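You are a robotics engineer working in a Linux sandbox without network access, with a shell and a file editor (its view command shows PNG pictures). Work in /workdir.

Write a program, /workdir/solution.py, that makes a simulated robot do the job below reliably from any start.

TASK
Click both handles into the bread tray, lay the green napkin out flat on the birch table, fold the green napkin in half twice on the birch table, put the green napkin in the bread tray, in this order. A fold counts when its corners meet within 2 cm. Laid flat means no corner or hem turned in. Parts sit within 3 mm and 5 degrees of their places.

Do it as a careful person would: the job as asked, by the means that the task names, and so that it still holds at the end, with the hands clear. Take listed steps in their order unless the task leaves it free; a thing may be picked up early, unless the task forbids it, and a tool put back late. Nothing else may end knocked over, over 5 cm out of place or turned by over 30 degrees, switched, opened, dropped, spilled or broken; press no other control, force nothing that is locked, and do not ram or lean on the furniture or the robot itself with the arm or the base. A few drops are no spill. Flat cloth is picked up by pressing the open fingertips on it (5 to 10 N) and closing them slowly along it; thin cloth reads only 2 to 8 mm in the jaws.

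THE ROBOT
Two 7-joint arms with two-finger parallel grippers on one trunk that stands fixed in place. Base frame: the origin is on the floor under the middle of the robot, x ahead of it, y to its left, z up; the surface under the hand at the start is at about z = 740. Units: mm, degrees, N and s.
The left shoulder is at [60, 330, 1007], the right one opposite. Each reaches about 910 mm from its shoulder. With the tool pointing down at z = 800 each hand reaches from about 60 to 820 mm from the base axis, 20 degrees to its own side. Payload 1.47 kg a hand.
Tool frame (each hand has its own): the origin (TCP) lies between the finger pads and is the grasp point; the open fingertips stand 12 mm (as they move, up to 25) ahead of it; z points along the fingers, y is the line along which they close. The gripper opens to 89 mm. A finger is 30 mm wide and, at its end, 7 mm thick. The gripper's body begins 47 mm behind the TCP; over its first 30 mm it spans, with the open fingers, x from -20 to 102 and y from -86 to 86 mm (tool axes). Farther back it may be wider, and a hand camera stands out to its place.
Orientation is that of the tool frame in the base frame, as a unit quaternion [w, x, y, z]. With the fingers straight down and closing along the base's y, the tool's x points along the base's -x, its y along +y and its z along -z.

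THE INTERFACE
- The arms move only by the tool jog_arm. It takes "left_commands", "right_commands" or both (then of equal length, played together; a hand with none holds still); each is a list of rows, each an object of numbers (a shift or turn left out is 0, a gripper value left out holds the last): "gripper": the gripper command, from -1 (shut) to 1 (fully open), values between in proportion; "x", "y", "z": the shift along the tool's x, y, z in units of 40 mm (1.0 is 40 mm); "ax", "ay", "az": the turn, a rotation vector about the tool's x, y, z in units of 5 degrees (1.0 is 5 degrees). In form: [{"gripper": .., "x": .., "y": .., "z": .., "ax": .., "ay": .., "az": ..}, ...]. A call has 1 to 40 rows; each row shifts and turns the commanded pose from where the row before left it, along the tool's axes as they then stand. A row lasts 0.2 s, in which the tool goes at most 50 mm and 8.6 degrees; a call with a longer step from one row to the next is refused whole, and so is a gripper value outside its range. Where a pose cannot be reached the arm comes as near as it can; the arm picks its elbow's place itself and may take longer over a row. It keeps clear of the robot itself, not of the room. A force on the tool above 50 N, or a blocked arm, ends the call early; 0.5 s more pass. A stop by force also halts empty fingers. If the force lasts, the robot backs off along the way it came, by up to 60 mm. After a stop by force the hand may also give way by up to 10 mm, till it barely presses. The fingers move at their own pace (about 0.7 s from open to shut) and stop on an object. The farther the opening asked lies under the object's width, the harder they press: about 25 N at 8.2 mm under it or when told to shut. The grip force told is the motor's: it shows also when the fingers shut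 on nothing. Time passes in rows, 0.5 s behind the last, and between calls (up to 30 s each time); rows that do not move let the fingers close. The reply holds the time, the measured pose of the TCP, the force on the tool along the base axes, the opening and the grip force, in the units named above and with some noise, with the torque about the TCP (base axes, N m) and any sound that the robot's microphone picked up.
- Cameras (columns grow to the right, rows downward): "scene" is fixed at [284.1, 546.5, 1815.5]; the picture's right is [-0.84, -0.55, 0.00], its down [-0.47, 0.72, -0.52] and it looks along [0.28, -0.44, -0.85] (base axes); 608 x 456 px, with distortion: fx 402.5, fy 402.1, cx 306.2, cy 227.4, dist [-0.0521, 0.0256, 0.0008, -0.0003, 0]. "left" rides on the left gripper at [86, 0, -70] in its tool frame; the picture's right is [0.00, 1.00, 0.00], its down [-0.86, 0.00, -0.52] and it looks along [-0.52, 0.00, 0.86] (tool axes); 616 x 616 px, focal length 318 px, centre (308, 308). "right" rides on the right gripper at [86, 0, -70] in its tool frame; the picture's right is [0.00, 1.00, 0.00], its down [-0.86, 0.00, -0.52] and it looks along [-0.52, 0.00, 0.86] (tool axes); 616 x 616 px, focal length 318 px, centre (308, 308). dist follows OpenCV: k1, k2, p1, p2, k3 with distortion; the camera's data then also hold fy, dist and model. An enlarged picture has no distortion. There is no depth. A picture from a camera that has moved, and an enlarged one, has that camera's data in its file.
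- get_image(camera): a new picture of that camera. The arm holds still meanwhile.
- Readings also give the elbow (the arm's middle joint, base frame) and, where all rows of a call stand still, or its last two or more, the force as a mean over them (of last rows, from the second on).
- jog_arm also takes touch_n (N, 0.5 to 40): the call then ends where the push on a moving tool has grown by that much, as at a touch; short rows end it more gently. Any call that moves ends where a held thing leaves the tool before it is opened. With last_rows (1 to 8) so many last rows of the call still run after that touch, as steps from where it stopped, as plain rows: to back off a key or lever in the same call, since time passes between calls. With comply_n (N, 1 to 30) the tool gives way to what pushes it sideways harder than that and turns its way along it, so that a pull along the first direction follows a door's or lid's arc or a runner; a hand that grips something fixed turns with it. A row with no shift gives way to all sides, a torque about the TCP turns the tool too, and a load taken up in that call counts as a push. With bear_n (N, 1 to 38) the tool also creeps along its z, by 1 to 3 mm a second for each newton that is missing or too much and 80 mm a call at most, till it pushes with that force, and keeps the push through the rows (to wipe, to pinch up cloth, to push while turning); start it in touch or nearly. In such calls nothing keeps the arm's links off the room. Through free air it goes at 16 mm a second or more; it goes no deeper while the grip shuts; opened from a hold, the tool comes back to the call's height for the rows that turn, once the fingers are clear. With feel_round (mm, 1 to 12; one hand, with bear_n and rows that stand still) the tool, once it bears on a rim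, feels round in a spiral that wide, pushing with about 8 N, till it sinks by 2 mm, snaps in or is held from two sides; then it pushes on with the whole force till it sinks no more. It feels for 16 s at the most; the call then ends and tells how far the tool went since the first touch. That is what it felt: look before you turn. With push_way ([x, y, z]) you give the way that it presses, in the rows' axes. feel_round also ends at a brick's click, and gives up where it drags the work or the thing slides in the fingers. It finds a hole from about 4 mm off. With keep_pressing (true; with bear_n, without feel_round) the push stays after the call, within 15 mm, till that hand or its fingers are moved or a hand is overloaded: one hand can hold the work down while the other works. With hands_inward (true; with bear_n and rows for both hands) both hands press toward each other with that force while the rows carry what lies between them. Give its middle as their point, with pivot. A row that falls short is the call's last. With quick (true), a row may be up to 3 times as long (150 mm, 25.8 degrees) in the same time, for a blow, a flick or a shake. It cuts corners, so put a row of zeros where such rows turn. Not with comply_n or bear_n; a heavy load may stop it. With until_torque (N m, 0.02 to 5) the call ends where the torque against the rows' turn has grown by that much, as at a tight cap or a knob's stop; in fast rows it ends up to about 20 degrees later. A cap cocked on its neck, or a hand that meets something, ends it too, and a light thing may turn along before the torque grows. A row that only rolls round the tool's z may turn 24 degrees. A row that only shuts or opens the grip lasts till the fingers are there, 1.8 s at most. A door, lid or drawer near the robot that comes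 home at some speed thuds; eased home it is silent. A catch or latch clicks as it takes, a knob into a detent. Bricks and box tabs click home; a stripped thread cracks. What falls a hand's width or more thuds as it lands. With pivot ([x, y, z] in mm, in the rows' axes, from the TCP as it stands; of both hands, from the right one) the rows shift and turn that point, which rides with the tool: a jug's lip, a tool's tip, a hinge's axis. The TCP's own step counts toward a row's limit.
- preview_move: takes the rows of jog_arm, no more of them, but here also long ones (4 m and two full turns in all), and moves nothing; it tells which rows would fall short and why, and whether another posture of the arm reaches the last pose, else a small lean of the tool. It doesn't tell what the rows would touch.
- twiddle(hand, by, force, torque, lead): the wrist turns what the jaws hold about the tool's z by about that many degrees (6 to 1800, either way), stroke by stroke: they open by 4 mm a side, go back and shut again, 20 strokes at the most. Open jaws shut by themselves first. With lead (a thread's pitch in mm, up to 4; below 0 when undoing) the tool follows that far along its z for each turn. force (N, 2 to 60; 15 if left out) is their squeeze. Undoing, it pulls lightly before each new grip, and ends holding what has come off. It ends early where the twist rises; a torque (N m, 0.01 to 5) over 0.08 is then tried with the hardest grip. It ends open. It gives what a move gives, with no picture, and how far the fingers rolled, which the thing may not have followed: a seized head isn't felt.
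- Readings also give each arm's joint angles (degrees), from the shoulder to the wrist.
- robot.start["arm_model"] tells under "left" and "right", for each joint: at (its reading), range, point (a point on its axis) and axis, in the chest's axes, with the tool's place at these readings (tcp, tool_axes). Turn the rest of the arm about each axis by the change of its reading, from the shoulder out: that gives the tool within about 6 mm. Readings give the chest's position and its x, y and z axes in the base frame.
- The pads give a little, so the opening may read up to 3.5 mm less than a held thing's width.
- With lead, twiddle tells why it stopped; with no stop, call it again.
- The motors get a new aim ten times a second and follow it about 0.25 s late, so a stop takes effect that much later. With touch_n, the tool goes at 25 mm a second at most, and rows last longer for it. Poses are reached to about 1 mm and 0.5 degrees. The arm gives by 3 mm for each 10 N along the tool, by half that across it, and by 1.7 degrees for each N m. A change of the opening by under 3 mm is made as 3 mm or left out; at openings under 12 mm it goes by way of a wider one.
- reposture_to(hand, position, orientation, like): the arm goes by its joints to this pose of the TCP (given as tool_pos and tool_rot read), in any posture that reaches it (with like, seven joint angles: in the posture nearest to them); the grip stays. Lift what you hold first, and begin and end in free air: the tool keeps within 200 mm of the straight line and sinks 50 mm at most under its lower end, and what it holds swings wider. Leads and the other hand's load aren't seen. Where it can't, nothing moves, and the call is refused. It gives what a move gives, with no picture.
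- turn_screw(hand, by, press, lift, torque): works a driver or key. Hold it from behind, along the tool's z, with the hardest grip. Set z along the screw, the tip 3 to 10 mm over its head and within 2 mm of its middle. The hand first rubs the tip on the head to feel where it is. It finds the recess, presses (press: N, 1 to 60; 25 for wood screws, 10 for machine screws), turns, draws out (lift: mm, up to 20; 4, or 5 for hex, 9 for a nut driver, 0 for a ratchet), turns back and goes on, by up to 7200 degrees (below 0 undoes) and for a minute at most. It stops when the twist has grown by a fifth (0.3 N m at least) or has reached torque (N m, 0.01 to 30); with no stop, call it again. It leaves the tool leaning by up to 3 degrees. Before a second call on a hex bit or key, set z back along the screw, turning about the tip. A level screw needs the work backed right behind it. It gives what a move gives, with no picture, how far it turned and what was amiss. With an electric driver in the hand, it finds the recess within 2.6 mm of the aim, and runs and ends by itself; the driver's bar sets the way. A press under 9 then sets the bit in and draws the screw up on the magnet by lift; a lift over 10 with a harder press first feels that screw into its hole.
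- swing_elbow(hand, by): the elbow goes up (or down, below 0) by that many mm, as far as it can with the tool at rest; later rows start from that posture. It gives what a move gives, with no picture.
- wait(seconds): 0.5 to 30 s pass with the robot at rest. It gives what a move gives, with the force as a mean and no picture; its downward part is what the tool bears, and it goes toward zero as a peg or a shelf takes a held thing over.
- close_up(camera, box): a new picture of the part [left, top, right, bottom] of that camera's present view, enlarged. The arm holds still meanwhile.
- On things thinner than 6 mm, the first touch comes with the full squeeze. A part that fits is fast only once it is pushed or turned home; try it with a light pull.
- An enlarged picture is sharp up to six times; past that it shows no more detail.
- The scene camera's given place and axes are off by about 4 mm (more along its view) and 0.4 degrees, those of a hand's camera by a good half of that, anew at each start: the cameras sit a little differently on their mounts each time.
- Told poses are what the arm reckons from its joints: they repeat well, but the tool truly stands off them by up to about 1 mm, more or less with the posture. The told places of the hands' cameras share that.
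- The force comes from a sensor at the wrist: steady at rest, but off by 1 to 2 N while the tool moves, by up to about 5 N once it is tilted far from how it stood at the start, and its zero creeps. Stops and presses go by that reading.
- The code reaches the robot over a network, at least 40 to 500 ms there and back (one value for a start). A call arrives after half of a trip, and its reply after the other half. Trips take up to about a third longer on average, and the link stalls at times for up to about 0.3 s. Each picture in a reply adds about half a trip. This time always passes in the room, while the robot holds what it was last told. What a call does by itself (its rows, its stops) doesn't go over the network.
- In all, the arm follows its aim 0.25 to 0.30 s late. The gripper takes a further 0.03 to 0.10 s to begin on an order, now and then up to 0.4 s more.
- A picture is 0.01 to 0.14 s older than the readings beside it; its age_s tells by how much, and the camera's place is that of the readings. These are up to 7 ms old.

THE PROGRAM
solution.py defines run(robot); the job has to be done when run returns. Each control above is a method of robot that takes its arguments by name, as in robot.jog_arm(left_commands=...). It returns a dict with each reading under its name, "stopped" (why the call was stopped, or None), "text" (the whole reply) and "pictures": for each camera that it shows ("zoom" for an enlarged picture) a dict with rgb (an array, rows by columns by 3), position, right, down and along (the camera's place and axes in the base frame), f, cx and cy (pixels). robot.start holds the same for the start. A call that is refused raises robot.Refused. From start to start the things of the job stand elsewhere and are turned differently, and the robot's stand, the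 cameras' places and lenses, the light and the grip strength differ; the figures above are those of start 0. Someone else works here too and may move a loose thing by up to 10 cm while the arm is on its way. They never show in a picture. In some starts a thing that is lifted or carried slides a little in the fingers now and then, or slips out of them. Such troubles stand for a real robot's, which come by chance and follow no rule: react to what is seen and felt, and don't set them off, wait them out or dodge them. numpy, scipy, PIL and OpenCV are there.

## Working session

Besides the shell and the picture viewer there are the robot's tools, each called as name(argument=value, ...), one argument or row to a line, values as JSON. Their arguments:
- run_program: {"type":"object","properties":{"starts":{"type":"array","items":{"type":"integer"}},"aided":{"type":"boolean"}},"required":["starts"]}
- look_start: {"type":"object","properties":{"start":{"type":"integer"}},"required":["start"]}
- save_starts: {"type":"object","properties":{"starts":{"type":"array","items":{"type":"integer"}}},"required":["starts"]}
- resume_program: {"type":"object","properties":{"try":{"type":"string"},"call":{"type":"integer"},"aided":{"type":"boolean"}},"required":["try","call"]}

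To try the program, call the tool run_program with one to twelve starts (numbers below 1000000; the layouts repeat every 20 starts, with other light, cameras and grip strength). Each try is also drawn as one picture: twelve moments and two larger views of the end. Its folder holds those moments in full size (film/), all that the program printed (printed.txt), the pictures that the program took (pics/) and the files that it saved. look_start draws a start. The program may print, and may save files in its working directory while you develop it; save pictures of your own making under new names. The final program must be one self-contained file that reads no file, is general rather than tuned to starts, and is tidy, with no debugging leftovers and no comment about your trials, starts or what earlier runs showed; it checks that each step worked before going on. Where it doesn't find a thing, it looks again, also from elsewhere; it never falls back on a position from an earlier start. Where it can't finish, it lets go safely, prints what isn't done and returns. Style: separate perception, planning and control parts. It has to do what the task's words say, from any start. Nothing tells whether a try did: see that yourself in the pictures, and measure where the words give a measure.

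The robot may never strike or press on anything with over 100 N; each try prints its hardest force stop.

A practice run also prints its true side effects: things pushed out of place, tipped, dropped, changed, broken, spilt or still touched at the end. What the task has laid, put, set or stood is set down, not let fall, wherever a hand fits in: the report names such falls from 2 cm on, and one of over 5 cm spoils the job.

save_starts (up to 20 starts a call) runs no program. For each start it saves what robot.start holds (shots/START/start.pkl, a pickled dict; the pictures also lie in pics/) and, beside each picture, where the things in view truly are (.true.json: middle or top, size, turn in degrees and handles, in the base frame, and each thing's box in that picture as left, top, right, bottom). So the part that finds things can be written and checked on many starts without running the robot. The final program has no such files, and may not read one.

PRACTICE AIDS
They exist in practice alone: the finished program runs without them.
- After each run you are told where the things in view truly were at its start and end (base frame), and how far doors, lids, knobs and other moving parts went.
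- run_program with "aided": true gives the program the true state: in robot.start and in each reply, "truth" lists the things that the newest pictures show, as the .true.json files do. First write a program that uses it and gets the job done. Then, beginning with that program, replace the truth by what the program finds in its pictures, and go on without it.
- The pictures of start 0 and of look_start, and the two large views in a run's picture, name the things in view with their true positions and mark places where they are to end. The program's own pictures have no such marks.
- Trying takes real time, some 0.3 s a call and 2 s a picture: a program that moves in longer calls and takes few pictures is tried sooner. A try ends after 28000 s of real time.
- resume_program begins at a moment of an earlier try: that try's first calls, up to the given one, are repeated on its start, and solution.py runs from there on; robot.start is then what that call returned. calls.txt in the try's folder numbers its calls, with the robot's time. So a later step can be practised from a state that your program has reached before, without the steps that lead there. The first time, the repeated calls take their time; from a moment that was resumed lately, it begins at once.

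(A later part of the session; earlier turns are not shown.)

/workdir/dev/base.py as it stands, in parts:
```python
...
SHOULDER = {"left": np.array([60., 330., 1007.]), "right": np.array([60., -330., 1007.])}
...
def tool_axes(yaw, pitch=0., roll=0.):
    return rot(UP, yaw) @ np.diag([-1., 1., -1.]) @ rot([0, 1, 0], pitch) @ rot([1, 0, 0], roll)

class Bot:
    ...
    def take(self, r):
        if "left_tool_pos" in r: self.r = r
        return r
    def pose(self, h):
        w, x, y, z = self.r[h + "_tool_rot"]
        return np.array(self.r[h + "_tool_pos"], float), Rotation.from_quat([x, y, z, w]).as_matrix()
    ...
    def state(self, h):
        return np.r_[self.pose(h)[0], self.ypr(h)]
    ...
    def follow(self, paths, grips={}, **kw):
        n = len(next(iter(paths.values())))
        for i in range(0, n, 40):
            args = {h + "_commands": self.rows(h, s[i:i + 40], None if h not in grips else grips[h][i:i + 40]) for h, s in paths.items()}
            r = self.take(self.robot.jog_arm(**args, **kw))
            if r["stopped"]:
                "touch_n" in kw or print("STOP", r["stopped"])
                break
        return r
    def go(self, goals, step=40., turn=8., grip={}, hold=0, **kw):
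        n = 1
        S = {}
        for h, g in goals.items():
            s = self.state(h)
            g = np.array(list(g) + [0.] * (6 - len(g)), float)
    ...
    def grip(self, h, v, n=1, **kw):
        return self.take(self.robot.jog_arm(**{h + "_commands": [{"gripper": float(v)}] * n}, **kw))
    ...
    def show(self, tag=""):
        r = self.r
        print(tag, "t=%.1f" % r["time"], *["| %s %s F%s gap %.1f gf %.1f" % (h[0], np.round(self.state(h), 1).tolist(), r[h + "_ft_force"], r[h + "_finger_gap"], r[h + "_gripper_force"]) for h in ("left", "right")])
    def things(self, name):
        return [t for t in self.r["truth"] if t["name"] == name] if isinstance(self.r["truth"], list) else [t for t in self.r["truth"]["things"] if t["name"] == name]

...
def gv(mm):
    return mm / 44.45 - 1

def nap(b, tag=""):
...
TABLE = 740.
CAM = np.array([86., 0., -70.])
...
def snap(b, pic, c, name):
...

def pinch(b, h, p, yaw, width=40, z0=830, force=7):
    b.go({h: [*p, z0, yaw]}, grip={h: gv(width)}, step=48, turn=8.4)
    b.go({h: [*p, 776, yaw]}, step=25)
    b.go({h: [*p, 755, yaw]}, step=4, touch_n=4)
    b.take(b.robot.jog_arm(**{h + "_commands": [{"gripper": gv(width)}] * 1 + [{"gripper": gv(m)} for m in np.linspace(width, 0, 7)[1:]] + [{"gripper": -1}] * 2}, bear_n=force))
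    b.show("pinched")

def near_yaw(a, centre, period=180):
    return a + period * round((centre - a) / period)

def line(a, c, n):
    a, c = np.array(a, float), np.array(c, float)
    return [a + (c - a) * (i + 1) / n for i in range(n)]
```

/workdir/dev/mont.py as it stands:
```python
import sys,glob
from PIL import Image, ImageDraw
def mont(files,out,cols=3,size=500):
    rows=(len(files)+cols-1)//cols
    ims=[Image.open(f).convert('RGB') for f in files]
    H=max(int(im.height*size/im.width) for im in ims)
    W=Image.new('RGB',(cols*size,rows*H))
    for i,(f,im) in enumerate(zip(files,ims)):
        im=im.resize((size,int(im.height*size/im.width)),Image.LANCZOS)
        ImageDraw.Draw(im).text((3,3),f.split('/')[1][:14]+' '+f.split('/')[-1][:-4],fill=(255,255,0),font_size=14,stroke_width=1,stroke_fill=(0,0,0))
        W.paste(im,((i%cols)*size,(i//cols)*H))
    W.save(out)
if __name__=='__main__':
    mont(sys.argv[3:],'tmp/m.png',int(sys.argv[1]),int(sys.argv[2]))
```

View /workdir/tmp/m.png

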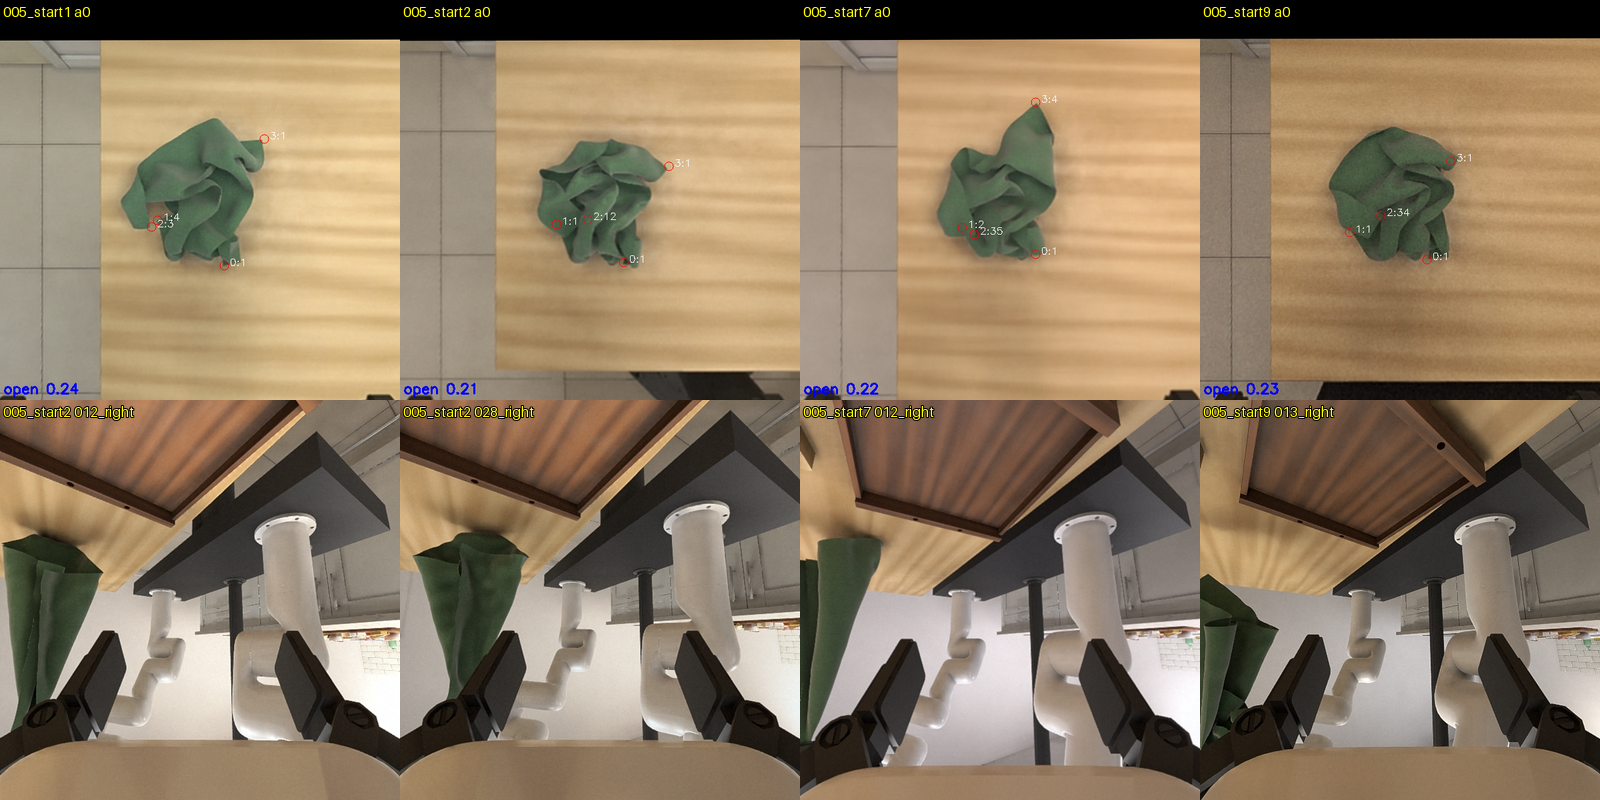

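```bash
cd /workdir; python3 - <<'EOF'
s=open('dev/base.py').read()
s=s.replace('''                "touch_n" in kw or print("STOP", r["stopped"])
                break
''','''                "touch_n" in kw or print("STOP", r["stopped"])
                break
            if not kw:
                for h, s in paths.items():
                    e = np.linalg.norm(self.pose(h)[0] - s[i:i + 40][-1][:3])
                    if e > 6: print("SHORT", h, round(e), np.round(s[i:i + 40][-1]), [l for l in r["text"].split("\\n") if not l.startswith(("left_", "right_", "chest", "time"))], r[h + "_joint angles"])
''')
s=s[:s.index('def pinch')]+'''
def wrist_reach(h, s):
    z = tool_axes(*s[3:6])[:, 2]
    d = np.array(s[:3]) - 247 * z - SHOULDER[h]
    a = d @ z
    return math.hypot(a, np.linalg.norm(d - a * z) - 76)

def look(b, h, xy, dist=520., other=None, yaw=None):
    d = np.array(xy[:2]) - SHOULDER[h][:2]
    yaw = 180 + math.degrees(math.atan2(d[1], d[0])) if yaw is None else yaw
    for tilt in range(0, 50, 4):
        R = tool_axes(yaw, 12 + tilt)
        ray = tool_axes(yaw, tilt)[:, 2]
        s = [*(np.array([*xy[:2], TABLE]) - dist * ray - R @ CAM), yaw, 12 + tilt, 0]
        if wrist_reach(h, s) < 620: break
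    goals = {h: s}
    if other: goals.update(other)
    b.go(goals, step=48, turn=8.4)
    return b.pic(h)

def pinch(b, pts, width=36, z0=830, press=2.0):
    b.go({h: [*p[:2], z0, p[2]] for h, p in pts.items()}, grip={h: gv(width) for h in pts}, step=48, turn=8.4)
    b.go({h: [*p[:2], 772, p[2]] for h, p in pts.items()}, step=25)
    for h, p in pts.items():
        b.go({h: [*p[:2], 758, p[2]]}, step=4, touch_n=3)
    b.show("touched")
    rows = [{"z": press / 40}] + [{"gripper": gv(m), "z": -0.2 / 40} for m in np.linspace(width, 0, 7)[1:]] + [{"gripper": -1}] * 2
    b.take(b.robot.jog_arm(**{h + "_commands": rows for h in pts}))
    b.show("pinched")

'''+s[s.index('def near_yaw'):]
s+='''
def poly(pts, step=30., turn=8.):
    out = []
    for a, c in zip(pts[:-1], pts[1:]):
        a, c = (np.array(list(v) + [0.] * (6 - len(v)), float) for v in (a, c))
        out += line(a, c, max(1, math.ceil(np.linalg.norm(c[:3] - a[:3]) / step), math.ceil(np.linalg.norm(c[3:] - a[3:]) / turn)))
    return out
def ang(u):
    return math.degrees(math.atan2(u[1], u[0]))
def unit(u):
    return np.asarray(u, float) / np.linalg.norm(u)
'''
open('dev/base.py','w').write(s)
EOF
cat > dev/e4.py <<'EOF'
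def lay1(b, yaw, name):
    b.follow({"left": poly([b.state("left"), [440, 60, 1195, yaw], [440, -10, 1180, yaw]], 45)})
    b.follow({"left": poly([b.state("left"), [440, 20, 1100, yaw], [450, 300, 790, yaw], [455, 370, 775, yaw]], 30)})

def run(robot):
    b = Bot(robot)
    t0 = time.time()
    c = b.things("green napkin")[0]["centre"][:2]
    park = {"right": [380, -380, 1050, 200, 0]}
    pic = look(b, "left", c, other=park)
    C = nap(b)
    d = np.linalg.norm(C[:, :2] - c, axis=1)
    k = np.argmax(d)
    u = (c - C[k, :2]) / d[k]
    pinch(b, {"left": [*(C[k, :2] + 22 * u), near_yaw(ang(u), 180)]})
    lay1(b, 180, "")
    b.grip("left", gv(50), 1)
    b.go({"left": [455, 370, 850, 180]})
    c = [450, 150]
    pic = look(b, "left", c)
    snap(b, pic, c, "a1")
    C = nap(b, "laid")
    k = np.argmin(C[:, 1])
    u = unit(np.array(b.things("green napkin")[0]["centre"][:2]) - C[k, :2])
    pinch(b, {"left": [*(C[k, :2] + 20 * u), near_yaw(ang(u), 150)]})
    for i, yaw in enumerate((270, 180, 90)):
        lay1(b, yaw, "")
        pic = look(b, "right", c)
        snap(b, pic, c, "a%d" % (i + 2))
        nap(b, "laid")
        b.go(park, step=48)
    print(time.time() - t0)
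EOF
cat dev/base.py dev/e4.py > solution.py
```

```text
(no output)
```

run_program(
  starts=[1,2,4,7,9,12],
  aided=true,
)

```text
start 1: the program ran to its end; ended at 82 s after 31 calls; force stops 0; side effects: bread napkin is still touched; picture: runs/006_start1/film.png
truly, at the start (base frame, mm): bread tray middle [364.0, -325.0, 756.0], turned -89.0 degrees; brass handle middle [565.0, -394.0, 779.0], turned 179.0 degrees; brass handle middle [568.0, -274.0, 779.0], turned 179.0 degrees; green napkin middle [505.0, 382.0, 761.0], its own corners [[407.0, 346.0, 741.0], [475.0, 445.0, 744.0], [465.0, 454.0, 743.0], [597.0, 286.0, 741.0]], 24% lying open; birch table top [596.0, -280.0, 740.0], turned -90.0 degrees; bread tray top [364.0, -325.0, 748.0], turned -89.0 degrees; handle block middle [566.0, -334.0, 753.0], turned -91.0 degrees
truly, at the end (base frame, mm): bread tray middle [364.0, -325.0, 756.0], turned -89.0 degrees; brass handle middle [565.0, -394.0, 779.0], turned 179.0 degrees; brass handle middle [568.0, -274.0, 779.0], turned 179.0 degrees; green napkin middle [451.0, 207.0, 754.0], its own corners [[386.0, 160.0, 755.0], [484.0, 378.0, 744.0], [441.0, 142.0, 759.0], [476.0, 22.0, 741.0]], 35% lying open; bread tray top [364.0, -325.0, 748.0], turned -89.0 degrees; handle block middle [566.0, -334.0, 753.0], turned -91.0 degrees
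 nap [[407, 346, 741], [475, 445, 744], [465, 454, 743], [597, 286, 741]] open 0.24 top 806.0 sides [120.0, 13.0, 214.0, 199.0]
touched t=10.9 | l [582.5, 301.9, 766.6, 133.8, 0.3, 0.1] F[0.0, -0.3, 1.1] gap 35.6 gf 0.0 | r [380.3, -380.1, 1048.7, 200.1, 0.1, 0.1] F[-0.3, -0.1, 0.0] gap 88.8 gf 0.1
pinched t=14.6 | l [582.3, 302.1, 766.6, 133.6, -0.0, 0.1] F[0.4, 0.2, 2.7] gap 2.1 gf 28.3 | r [380.3, -380.1, 1048.7, 200.1, 0.1, 0.1] F[-0.2, -0.2, -0.1] gap 88.8 gf 0.1
laid nap [[395, 176, 741], [319, 108, 741], [465, 147, 741], [464, 315, 764]] open 0.29 top 789.0 sides [102.0, 151.0, 170.0, 157.0]
touched t=33.7 | l [330.4, 124.9, 766.3, 235.9, -0.1, -0.4] F[-0.4, 0.1, 1.3] gap 35.6 gf 0.0 | r [380.2, -380.1, 1048.8, 200.1, 0.1, 0.1] F[-0.4, -0.1, 0.2] gap 88.8 gf 0.0
pinched t=38.1 | l [330.6, 124.5, 766.7, 236.3, 0.1, 0.2] F[-0.4, 0.0, 2.9] gap 2.1 gf 27.5 | r [380.3, -380.1, 1048.7, 200.1, 0.1, 0.1] F[-0.3, -0.1, 0.2] gap 88.8 gf 0.0
laid nap [[399, 253, 745], [443, 316, 744], [522, 229, 741], [347, 135, 741]] open 0.3 top 780.0 sides [77.0, 118.0, 199.0, 129.0]
laid nap [[506, 177, 770], [411, 345, 741], [428, 176, 741], [506, 102, 750]] open 0.23 top 785.0 sides [195.0, 170.0, 108.0, 78.0]
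laid nap [[386, 160, 755], [484, 377, 744], [441, 142, 759], [476, 22, 741]] open 0.35 top 783.0 sides [238.0, 239.0, 126.0, 165.0]
425.02704524993896

start 2: the program ran to its end; ended at 93 s after 31 calls; force stops 0; side effects: bread napkin is still touched; picture: runs/006_start2/film.png
truly, at the start (base frame, mm): bread tray middle [408.0, -388.0, 756.0], turned -95.0 degrees; brass handle middle [631.0, -459.0, 779.0], turned -175.0 degrees; brass handle middle [620.0, -339.0, 779.0], turned -175.0 degrees; green napkin middle [501.0, 321.0, 761.0], its own corners [[408.0, 286.0, 741.0], [465.0, 387.0, 741.0], [472.0, 339.0, 752.0], [552.0, 218.0, 741.0]], 21% lying open; birch table top [646.0, -330.0, 740.0], turned -90.0 degrees; bread tray top [408.0, -388.0, 748.0], turned -95.0 degrees
truly, at the end (base frame, mm): bread tray middle [408.0, -388.0, 756.0], turned -95.0 degrees; brass handle middle [631.0, -459.0, 779.0], turned -175.0 degrees; brass handle middle [620.0, -339.0, 779.0], turned -175.0 degrees; green napkin middle [471.0, 188.0, 751.0], its own corners [[461.0, 81.0, 741.0], [379.0, 76.0, 754.0], [444.0, 352.0, 749.0], [465.0, 98.0, 766.0]], 37% lying open; birch table top [646.0, -330.0, 740.0], turned -90.0 degrees; bread tray top [408.0, -388.0, 748.0], turned -95.0 degrees; handle block middle [626.0, -399.0, 753.0], turned -85.0 degrees
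 nap [[408, 286, 741], [465, 387, 741], [472, 339, 752], [552, 218, 741]] open 0.21 top 806.0 sides [116.0, 50.0, 145.0, 159.0]
touched t=11.6 | l [542.2, 237.3, 765.9, 116.1, -0.3, 0.1] F[0.2, -0.3, 0.9] gap 35.9 gf 0.1 | r [379.6, -380.0, 1050.9, 199.7, -0.0, -0.1] F[-0.5, 0.1, -0.2] gap 88.8 gf 0.0
pinched t=15.0 | l [543.5, 238.4, 766.1, 116.2, 0.1, 0.1] F[0.5, -0.4, 3.4] gap 11.1 gf 21.7 | r [379.6, -380.0, 1050.9, 199.7, -0.0, -0.1] F[-0.3, 0.0, 0.1] gap 88.8 gf 0.1
laid nap [[342, 76, 758], [467, 90, 741], [444, 44, 751], [472, 373, 760]] open 0.31 top 781.0 sides [127.0, 52.0, 330.0, 324.0]
touched t=36.2 | l [442.2, 63.1, 767.8, 96.3, 0.1, 0.1] F[-0.2, -0.1, 0.8] gap 35.5 gf 0.2 | r [379.6, -379.9, 1050.9, 199.7, -0.0, -0.1] F[-0.3, 0.1, 0.2] gap 88.8 gf 0.1
pinched t=40.2 | l [441.5, 63.3, 766.7, 96.9, -0.2, 0.2] F[-0.5, -0.1, 2.5] gap 1.5 gf 22.4 | r [379.6, -379.9, 1050.9, 199.7, -0.0, -0.1] F[-0.5, 0.3, 0.3] gap 88.8 gf 0.1
laid nap [[439, 13, 744], [485, 33, 741], [442, 379, 741], [485, 181, 741]] open 0.3 top 784.0 sides [50.0, 349.0, 203.0, 174.0]
laid nap [[337, 15, 741], [438, 34, 749], [467, 381, 741], [511, 112, 741]] open 0.33 top 782.0 sides [103.0, 348.0, 273.0, 199.0]
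laid nap [[461, 81, 741], [379, 76, 754], [444, 352, 749], [465, 98, 766]] open 0.37 top 781.0 sides [83.0, 284.0, 255.0, 30.0]
405.526127576828

start 4: the program ran to its end; ended at 96 s after 31 calls; force stops 0; side effects: bread napkin is still touched; picture: runs/006_start4/film.png
truly, at the start (base frame, mm): bread tray middle [387.0, -450.0, 756.0], turned -91.0 degrees; brass handle middle [566.0, -495.0, 779.0], turned -180.0 degrees; brass handle middle [566.0, -375.0, 779.0], turned -180.0 degrees; green napkin middle [505.0, 253.0, 759.0], its own corners [[422.0, 191.0, 741.0], [448.0, 275.0, 740.0], [449.0, 277.0, 776.0], [655.0, 212.0, 741.0]], 26% lying open; birch table top [596.0, -380.0, 740.0], turned -90.0 degrees; bread tray top [387.0, -450.0, 748.0], turned -91.0 degrees; handle block middle [566.0, -435.0, 753.0], turned -90.0 degrees
truly, at the end (base frame, mm): bread tray middle [387.0, -450.0, 756.0], turned -91.0 degrees; brass handle middle [566.0, -495.0, 779.0], turned -180.0 degrees; brass handle middle [566.0, -375.0, 779.0], turned -180.0 degrees; green napkin middle [505.0, 256.0, 754.0], its own corners [[424.0, 188.0, 741.0], [441.0, 277.0, 741.0], [423.0, 374.0, 764.0], [655.0, 204.0, 741.0]], 30% lying open; birch table top [596.0, -380.0, 740.0], turned -90.0 degrees; bread tray top [387.0, -450.0, 748.0], turned -91.0 degrees; handle block middle [566.0, -435.0, 753.0], turned -90.0 degrees
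 nap [[422, 191, 741], [448, 275, 740], [449, 277, 776], [655, 212, 741]] open 0.26 top 796.0 sides [88.0, 36.0, 219.0, 234.0]
touched t=11.3 | l [633.8, 217.8, 766.8, 164.5, -0.0, 0.1] F[0.1, -0.3, 0.8] gap 35.7 gf 0.5 | r [380.3, -380.9, 1049.5, 200.1, 0.1, 0.1] F[0.0, 0.1, -0.1] gap 88.7 gf 0.1
pinched t=20.1 | l [633.8, 217.9, 766.6, 165.1, -0.1, -0.0] F[-0.2, -0.1, 2.1] gap 0.0 gf 22.2 | r [380.2, -380.9, 1049.5, 200.1, 0.2, 0.1] F[0.0, 0.2, -0.2] gap 88.7 gf 0.0
laid nap [[421, 198, 741], [443, 273, 740], [436, 352, 773], [655, 204, 741]] open 0.29 top 793.0 sides [78.0, 86.0, 266.0, 234.0]
touched t=39.7 | l [438.1, 210.0, 768.6, 214.9, 0.4, 0.0] F[0.0, -0.2, 2.2] gap 36.0 gf 0.4 | r [380.2, -380.8, 1049.5, 200.1, 0.2, 0.1] F[0.1, 0.2, 0.1] gap 88.7 gf 0.0
pinched t=48.2 | l [438.9, 209.3, 769.5, 214.8, 0.5, -0.3] F[0.0, -0.7, 4.8] gap 7.5 gf 9.2 | r [380.2, -380.9, 1049.5, 200.1, 0.2, 0.1] F[0.0, 0.2, 0.1] gap 88.7 gf 0.1
STOP stopped in row 4 (left hand): the held thing left the tool; the commanded pose is now the measured one
laid nap [[424, 188, 741], [441, 277, 741], [429, 377, 768], [655, 204, 741]] open 0.3 top 793.0 sides [91.0, 104.0, 286.0, 232.0]
laid nap [[424, 188, 741], [441, 277, 741], [423, 376, 762], [655, 204, 741]] open 0.3 top 793.0 sides [91.0, 103.0, 290.0, 232.0]
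laid nap [[424, 188, 741], [441, 277, 741], [424, 375, 764], [655, 204, 741]] open 0.3 top 793.0 sides [91.0, 102.0, 288.0, 232.0]
327.75456523895264

start 7: the program ran to its end; ended at 85 s after 31 calls; force stops 0; side effects: bread napkin is still touched; picture: runs/006_start7/film.png
truly, at the start (base frame, mm): bread tray middle [359.0, -350.0, 756.0], turned -84.0 degrees; brass handle middle [586.0, -410.0, 779.0], turned -167.0 degrees; brass handle middle [559.0, -293.0, 779.0], turned -167.0 degrees; green napkin middle [513.0, 373.0, 761.0], its own corners [[432.0, 320.0, 741.0], [472.0, 429.0, 742.0], [465.0, 409.0, 775.0], [659.0, 320.0, 744.0]], 22% lying open; birch table top [596.0, -280.0, 740.0], turned -90.0 degrees; bread tray top [359.0, -350.0, 748.0], turned -84.0 degrees; handle block middle [573.0, -351.0, 753.0], turned -77.0 degrees
truly, at the end (base frame, mm): bread tray middle [359.0, -350.0, 756.0], turned -84.0 degrees; brass handle middle [586.0, -410.0, 779.0], turned -167.0 degrees; brass handle middle [559.0, -293.0, 779.0], turned -167.0 degrees; green napkin middle [462.0, 288.0, 758.0], its own corners [[442.0, 353.0, 750.0], [439.0, 178.0, 779.0], [417.0, 330.0, 748.0], [523.0, 142.0, 742.0]], 26% lying open; birch table top [596.0, -280.0, 740.0], turned -90.0 degrees; bread tray top [359.0, -350.0, 748.0], turned -84.0 degrees; handle block middle [573.0, -351.0, 753.0], turned -77.0 degrees
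 nap [[432, 320, 741], [472, 429, 742], [465, 409, 775], [659, 320, 744]] open 0.22 top 799.0 sides [116.0, 39.0, 216.0, 227.0]
touched t=10.9 | l [638.2, 327.3, 766.3, 160.0, 0.0, -0.0] F[0.1, -0.1, 0.7] gap 35.7 gf 0.0 | r [379.5, -379.7, 1050.2, 200.1, -0.0, -0.2] F[0.0, -0.1, -0.1] gap 88.8 gf 0.1
pinched t=14.8 | l [638.5, 326.8, 766.4, 160.4, 0.0, -0.2] F[-0.1, 0.3, 2.7] gap 1.7 gf 27.9 | r [379.5, -379.8, 1050.2, 200.1, -0.0, -0.2] F[0.0, 0.0, 0.0] gap 88.8 gf 0.0
laid nap [[482, 67, 744], [423, 154, 758], [556, 71, 744], [470, 370, 741]] open 0.37 top 786.0 sides [106.0, 157.0, 311.0, 303.0]
touched t=33.8 | l [474.6, 84.4, 767.1, 116.7, -0.1, 0.1] F[-0.3, 0.6, 1.4] gap 36.3 gf 0.1 | r [379.5, -379.7, 1050.2, 200.1, -0.0, -0.2] F[0.0, 0.2, -0.3] gap 88.8 gf 0.1
pinched t=37.4 | l [474.5, 84.5, 767.4, 116.2, -0.1, 0.1] F[0.1, 0.0, 3.0] gap 2.3 gf 27.9 | r [379.5, -379.8, 1050.2, 200.1, -0.0, -0.2] F[-0.1, 0.2, -0.2] gap 88.8 gf 0.0
laid nap [[466, 386, 750], [453, 187, 761], [414, 377, 741], [401, 207, 741]] open 0.27 top 794.0 sides [200.0, 195.0, 170.0, 191.0]
laid nap [[472, 359, 751], [444, 165, 741], [478, 318, 758], [467, 199, 744]] open 0.21 top 797.0 sides [196.0, 158.0, 120.0, 160.0]
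laid nap [[442, 353, 750], [439, 178, 779], [417, 330, 748], [523, 142, 742]] open 0.26 top 800.0 sides [177.0, 157.0, 216.0, 226.0]
421.48725056648254

start 9: the program ran to its end; ended at 103 s after 31 calls; force stops 0; side effects: bread napkin is still touched; picture: runs/006_start9/film.png
truly, at the start (base frame, mm): bread tray middle [356.0, -317.0, 756.0], turned -96.0 degrees; brass handle middle [582.0, -409.0, 779.0], turned -175.0 degrees; brass handle middle [571.0, -289.0, 779.0], turned -175.0 degrees; green napkin middle [470.0, 330.0, 760.0], its own corners [[381.0, 290.0, 741.0], [422.0, 406.0, 741.0], [448.0, 357.0, 774.0], [529.0, 254.0, 741.0]], 23% lying open; birch table top [596.0, -280.0, 740.0], turned -90.0 degrees; bread tray top [356.0, -317.0, 748.0], turned -96.0 degrees; handle block middle [576.0, -349.0, 753.0], turned -85.0 degrees
truly, at the end (base frame, mm): bread tray middle [356.0, -317.0, 756.0], turned -96.0 degrees; brass handle middle [582.0, -409.0, 779.0], turned -175.0 degrees; brass handle middle [571.0, -289.0, 779.0], turned -175.0 degrees; green napkin middle [421.0, 195.0, 751.0], its own corners [[402.0, 107.0, 741.0], [471.0, 81.0, 741.0], [456.0, 353.0, 762.0], [507.0, 120.0, 741.0]], 35% lying open; birch table top [596.0, -280.0, 740.0], turned -90.0 degrees; bread tray top [356.0, -317.0, 748.0], turned -96.0 degrees; handle block middle [576.0, -349.0, 753.0], turned -85.0 degrees
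 nap [[381, 290, 741], [422, 406, 741], [448, 357, 774], [529, 254, 741]] open 0.23 top 800.0 sides [123.0, 65.0, 135.0, 152.0]
touched t=10.6 | l [402.1, 298.7, 769.1, 204.4, 0.1, -0.1] F[-0.1, -0.4, 0.7] gap 36.5 gf 0.0 | r [379.5, -380.2, 1050.9, 199.8, 0.0, 0.1] F[0.1, -0.1, 0.4] gap 88.8 gf 0.1
pinched t=19.2 | l [402.2, 299.3, 768.9, 204.4, 0.3, -0.2] F[0.8, -0.5, 2.6] gap 6.8 gf 2.7 | r [379.5, -380.3, 1050.9, 199.8, 0.0, 0.1] F[0.3, -0.1, 0.1] gap 88.8 gf 0.1
laid nap [[397, 324, 741], [444, 183, 741], [524, 74, 743], [454, 135, 768]] open 0.28 top 773.0 sides [149.0, 135.0, 96.0, 199.0]
touched t=38.7 | l [520.1, 92.8, 765.9, 102.1, -0.3, 0.0] F[0.3, 0.0, 0.8] gap 35.9 gf 0.1 | r [379.5, -380.2, 1050.9, 199.8, 0.0, 0.1] F[0.3, -0.1, 0.2] gap 88.8 gf 0.1
pinched t=52.3 | l [519.8, 93.1, 766.0, 102.2, 0.0, 0.3] F[-0.1, -0.1, 2.8] gap 1.9 gf 26.6 | r [379.5, -380.2, 1050.9, 199.8, 0.0, 0.1] F[0.2, 0.0, 0.1] gap 88.8 gf 0.1
laid nap [[476, -14, 741], [443, 101, 741], [454, 387, 763], [306, 85, 746]] open 0.46 top 771.0 sides [120.0, 287.0, 337.0, 197.0]
laid nap [[397, -6, 741], [461, 141, 741], [473, 368, 761], [419, 137, 740]] open 0.29 top 801.0 sides [160.0, 228.0, 238.0, 145.0]
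laid nap [[402, 107, 741], [471, 81, 741], [456, 353, 762], [507, 120, 741]] open 0.35 top 778.0 sides [74.0, 273.0, 239.0, 106.0]
481.00849080085754

start 12: the program ran to its end; ended at 86 s after 31 calls; force stops 0; side effects: bread napkin is still touched; picture: runs/006_start12/film.png
truly, at the start (base frame, mm): bread tray middle [379.0, -484.0, 756.0], turned -84.0 degrees; brass handle middle [583.0, -563.0, 779.0], turned -179.0 degrees; brass handle middle [581.0, -443.0, 779.0], turned -179.0 degrees; green napkin middle [462.0, 168.0, 761.0], its own corners [[370.0, 119.0, 741.0], [414.0, 233.0, 741.0], [447.0, 192.0, 771.0], [514.0, 76.0, 741.0]], 21% lying open; birch table top [596.0, -430.0, 740.0], turned -90.0 degrees; bread tray top [379.0, -484.0, 748.0], turned -84.0 degrees; handle block middle [582.0, -503.0, 753.0], turned -89.0 degrees
truly, at the end (base frame, mm): bread tray middle [379.0, -484.0, 756.0], turned -84.0 degrees; brass handle middle [583.0, -563.0, 779.0], turned -179.0 degrees; brass handle middle [581.0, -443.0, 779.0], turned -179.0 degrees; green napkin middle [480.0, 205.0, 751.0], its own corners [[449.0, 115.0, 753.0], [460.0, 345.0, 755.0], [450.0, 85.0, 766.0], [487.0, 51.0, 741.0]], 35% lying open; birch table top [596.0, -430.0, 740.0], turned -90.0 degrees; bread tray top [379.0, -484.0, 748.0], turned -84.0 degrees; handle block middle [582.0, -503.0, 753.0], turned -89.0 degrees
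 nap [[370, 119, 741], [414, 233, 741], [447, 192, 771], [514, 76, 741]] open 0.21 top 803.0 sides [122.0, 61.0, 137.0, 150.0]
touched t=9.7 | l [503.8, 94.5, 766.8, 119.3, 0.1, 0.3] F[0.4, 0.0, 1.3] gap 35.6 gf 0.4 | r [380.0, -379.8, 1049.9, 200.0, 0.0, 0.2] F[-0.1, -0.4, 0.2] gap 88.9 gf 0.1
pinched t=13.3 | l [503.5, 95.3, 767.0, 119.6, -0.1, 0.1] F[0.8, -0.2, 2.5] gap 2.1 gf 28.2 | r [380.0, -379.8, 1049.9, 200.0, 0.0, 0.2] F[-0.1, 0.0, 0.1] gap 88.9 gf 0.0
laid nap [[431, 215, 741], [490, 107, 741], [401, 156, 741], [486, 400, 744]] open 0.29 top 785.0 sides [123.0, 102.0, 258.0, 193.0]
touched t=30.3 | l [481.1, 125.8, 766.2, 115.0, -0.1, -0.1] F[0.3, -0.2, 1.2] gap 36.4 gf 0.7 | r [380.1, -379.6, 1049.8, 200.0, 0.0, 0.2] F[-0.1, 0.0, 0.0] gap 88.9 gf 0.2
pinched t=38.7 | l [481.6, 124.9, 767.1, 115.0, 0.4, 0.2] F[0.1, 0.0, 3.5] gap 8.8 gf 13.7 | r [380.0, -379.6, 1049.9, 200.0, 0.0, 0.2] F[0.1, -0.1, 0.0] gap 88.9 gf 0.1
laid nap [[450, 68, 741], [465, 388, 738], [554, 48, 741], [392, 22, 741]] open 0.37 top 789.0 sides [320.0, 351.0, 164.0, 74.0]
laid nap [[404, 97, 756], [479, 370, 741], [443, 63, 743], [420, 77, 741]] open 0.29 top 778.0 sides [284.0, 309.0, 27.0, 30.0]
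laid nap [[449, 115, 753], [460, 346, 755], [450, 85, 766], [487, 51, 741]] open 0.35 top 777.0 sides [231.0, 261.0, 56.0, 75.0]
393.4617073535919
```

```bash
cd /workdir; python3 dev/mont.py 6 320 $(for a in 1 2 3 4; do ls runs/006_start*/a$a.png; done)
```

```text
(no output)
```

View /workdir/tmp/m.png

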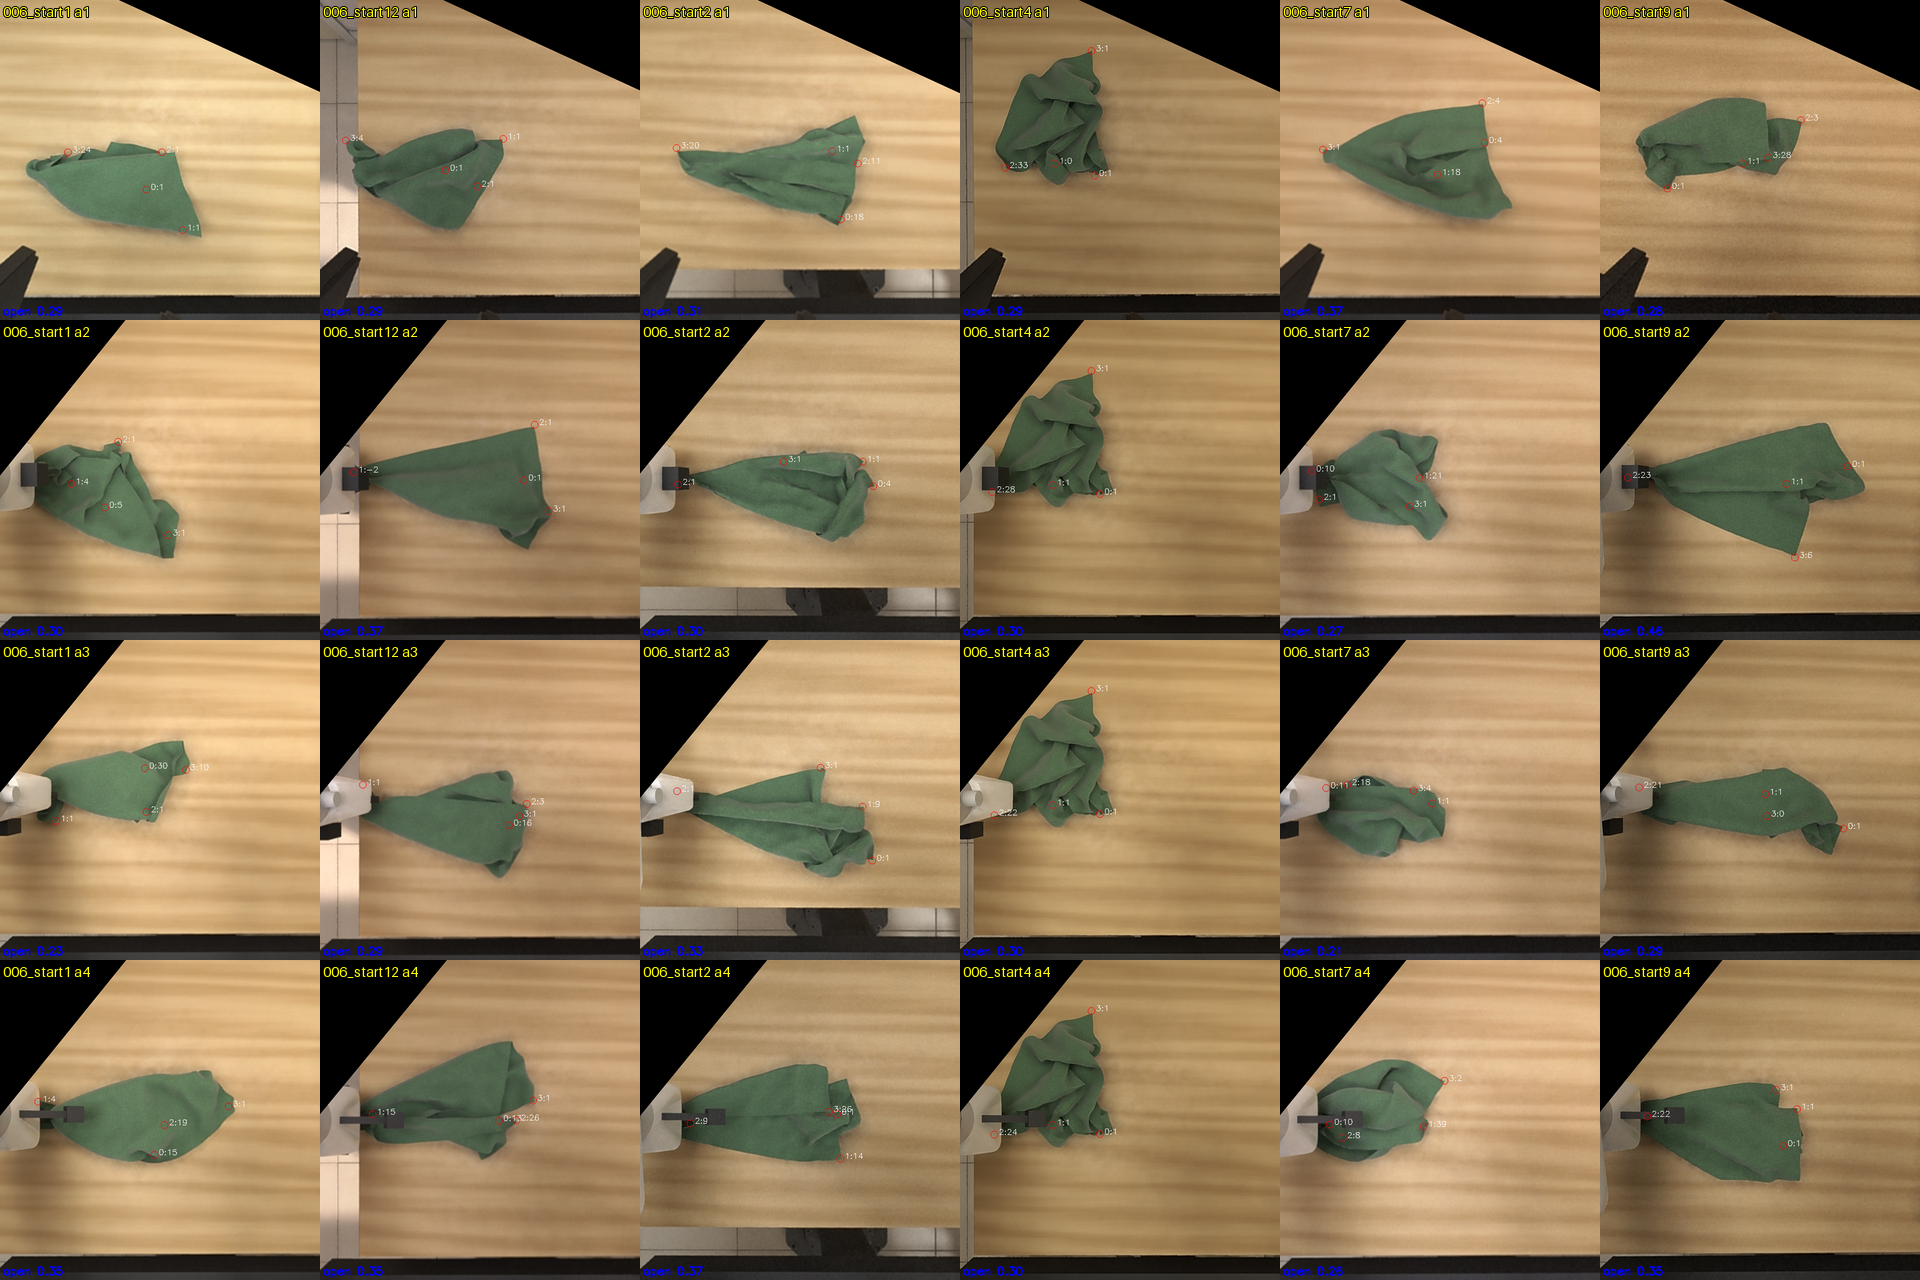

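```bash
cd /workdir; cat > dev/t_col.py <<'EOF'
import pickle, json, numpy as np, cv2
for s in range(20):
    d=pickle.load(open(f'shots/{s}/start.pkl','rb'))
    o=[]
    for cam in ('left','right','scene'):
        im=cv2.GaussianBlur(d['pictures'][cam]['rgb'].astype(np.float32),(0,0),1)+4
        a=np.log(im[...,1]/im[...,0]); bb=np.log(im[...,1]/im[...,2])
        wood=(bb>.25)&(a<-.05)&(im[...,0]>100)
        g=(a>.12)&(bb>.08)
        o.append('%s wood %.2f %.2f'%(cam[0],np.median(a[wood]),np.median(bb[wood]))+(' nap %.2f %.2f'%(np.median(a[g]),np.median(bb[g])) if g.sum()>200 else ' '*14))
    print(s,' | '.join(o))
t=json.load(open('shots/1/pics/000_scene.true.json'))['things']
print([x for x in t if 'table' in x['name']])
EOF
python3 dev/t_col.py
```

```text
0 l wood -0.20 0.33 nap 0.19 0.24 | r wood -0.22 0.37               | s wood -0.18 0.32 nap 0.23 0.22
1 l wood -0.15 0.32 nap 0.22 0.23 | r wood -0.20 0.35 nap 0.18 0.32 | s wood -0.17 0.33 nap 0.23 0.23
2 l wood -0.18 0.33 nap 0.20 0.25 | r wood -0.19 0.34               | s wood -0.26 0.37              
3 l wood -0.19 0.33 nap 0.18 0.26 | r wood -0.22 0.34               | s wood -0.24 0.36              
4 l wood -0.22 0.39 nap 0.19 0.30 | r wood -0.22 0.42 nap 0.15 0.32 | s wood -0.21 0.39 nap 0.22 0.31
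5 l wood -0.19 0.33 nap 0.19 0.24 | r wood -0.25 0.38               | s wood -0.19 0.33 nap 0.16 0.20
6 l wood -0.21 0.35 nap 0.20 0.26 | r wood -0.31 0.42               | s wood -0.21 0.38 nap 0.20 0.28
7 l wood -0.22 0.33 nap 0.18 0.26 | r wood -0.21 0.32               | s wood -0.19 0.33 nap 0.17 0.23
8 l wood -0.21 0.35 nap 0.18 0.26 | r wood -0.19 0.34 nap 0.16 0.28 | s wood -0.19 0.34 nap 0.21 0.27
9 l wood -0.23 0.37 nap 0.18 0.29 | r wood -0.20 0.36               | s wood -0.18 0.36 nap 0.24 0.27
10 l wood -0.21 0.33 nap 0.17 0.25 | r wood -0.23 0.33               | s wood -0.22 0.33 nap 0.20 0.25
11 l wood -0.21 0.32 nap 0.18 0.24 | r wood -0.20 0.30               | s wood -0.16 0.30 nap 0.25 0.21
12 l wood -0.20 0.31 nap 0.20 0.24 | r wood -0.22 0.32               | s wood -0.27 0.37 nap 0.14 0.32
13 l wood -0.15 0.34 nap 0.21 0.22 | r wood -0.18 0.37               | s wood -0.18 0.37 nap 0.23 0.28
14 l wood -0.24 0.37 nap 0.15 0.29 | r wood -0.21 0.35 nap 0.17 0.27 | s wood -0.24 0.36 nap 0.17 0.29
15 l wood -0.26 0.37 nap 0.15 0.31 | r wood -0.19 0.34               | s wood -0.24 0.37 nap 0.16 0.32
16 l wood -0.23 0.33 nap 0.15 0.28 | r wood -0.22 0.31               | s wood -0.21 0.33 nap 0.19 0.25
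17 l wood -0.22 0.38 nap 0.16 0.30 | r wood -0.22 0.40               | s wood -0.23 0.40 nap 0.15 0.31
18 l wood -0.16 0.33 nap 0.23 0.24 | r wood -0.20 0.34               | s wood -0.20 0.35 nap 0.16 0.25
19 l wood -0.22 0.38 nap 0.17 0.30 | r wood -0.22 0.39               | s wood -0.21 0.38 nap 0.19 0.28
[{'name': 'birch table', 'top': [596.0, -280.0, 740.0], 'size': [1600.0, 780.0], 'yaw': -90.0}]
```

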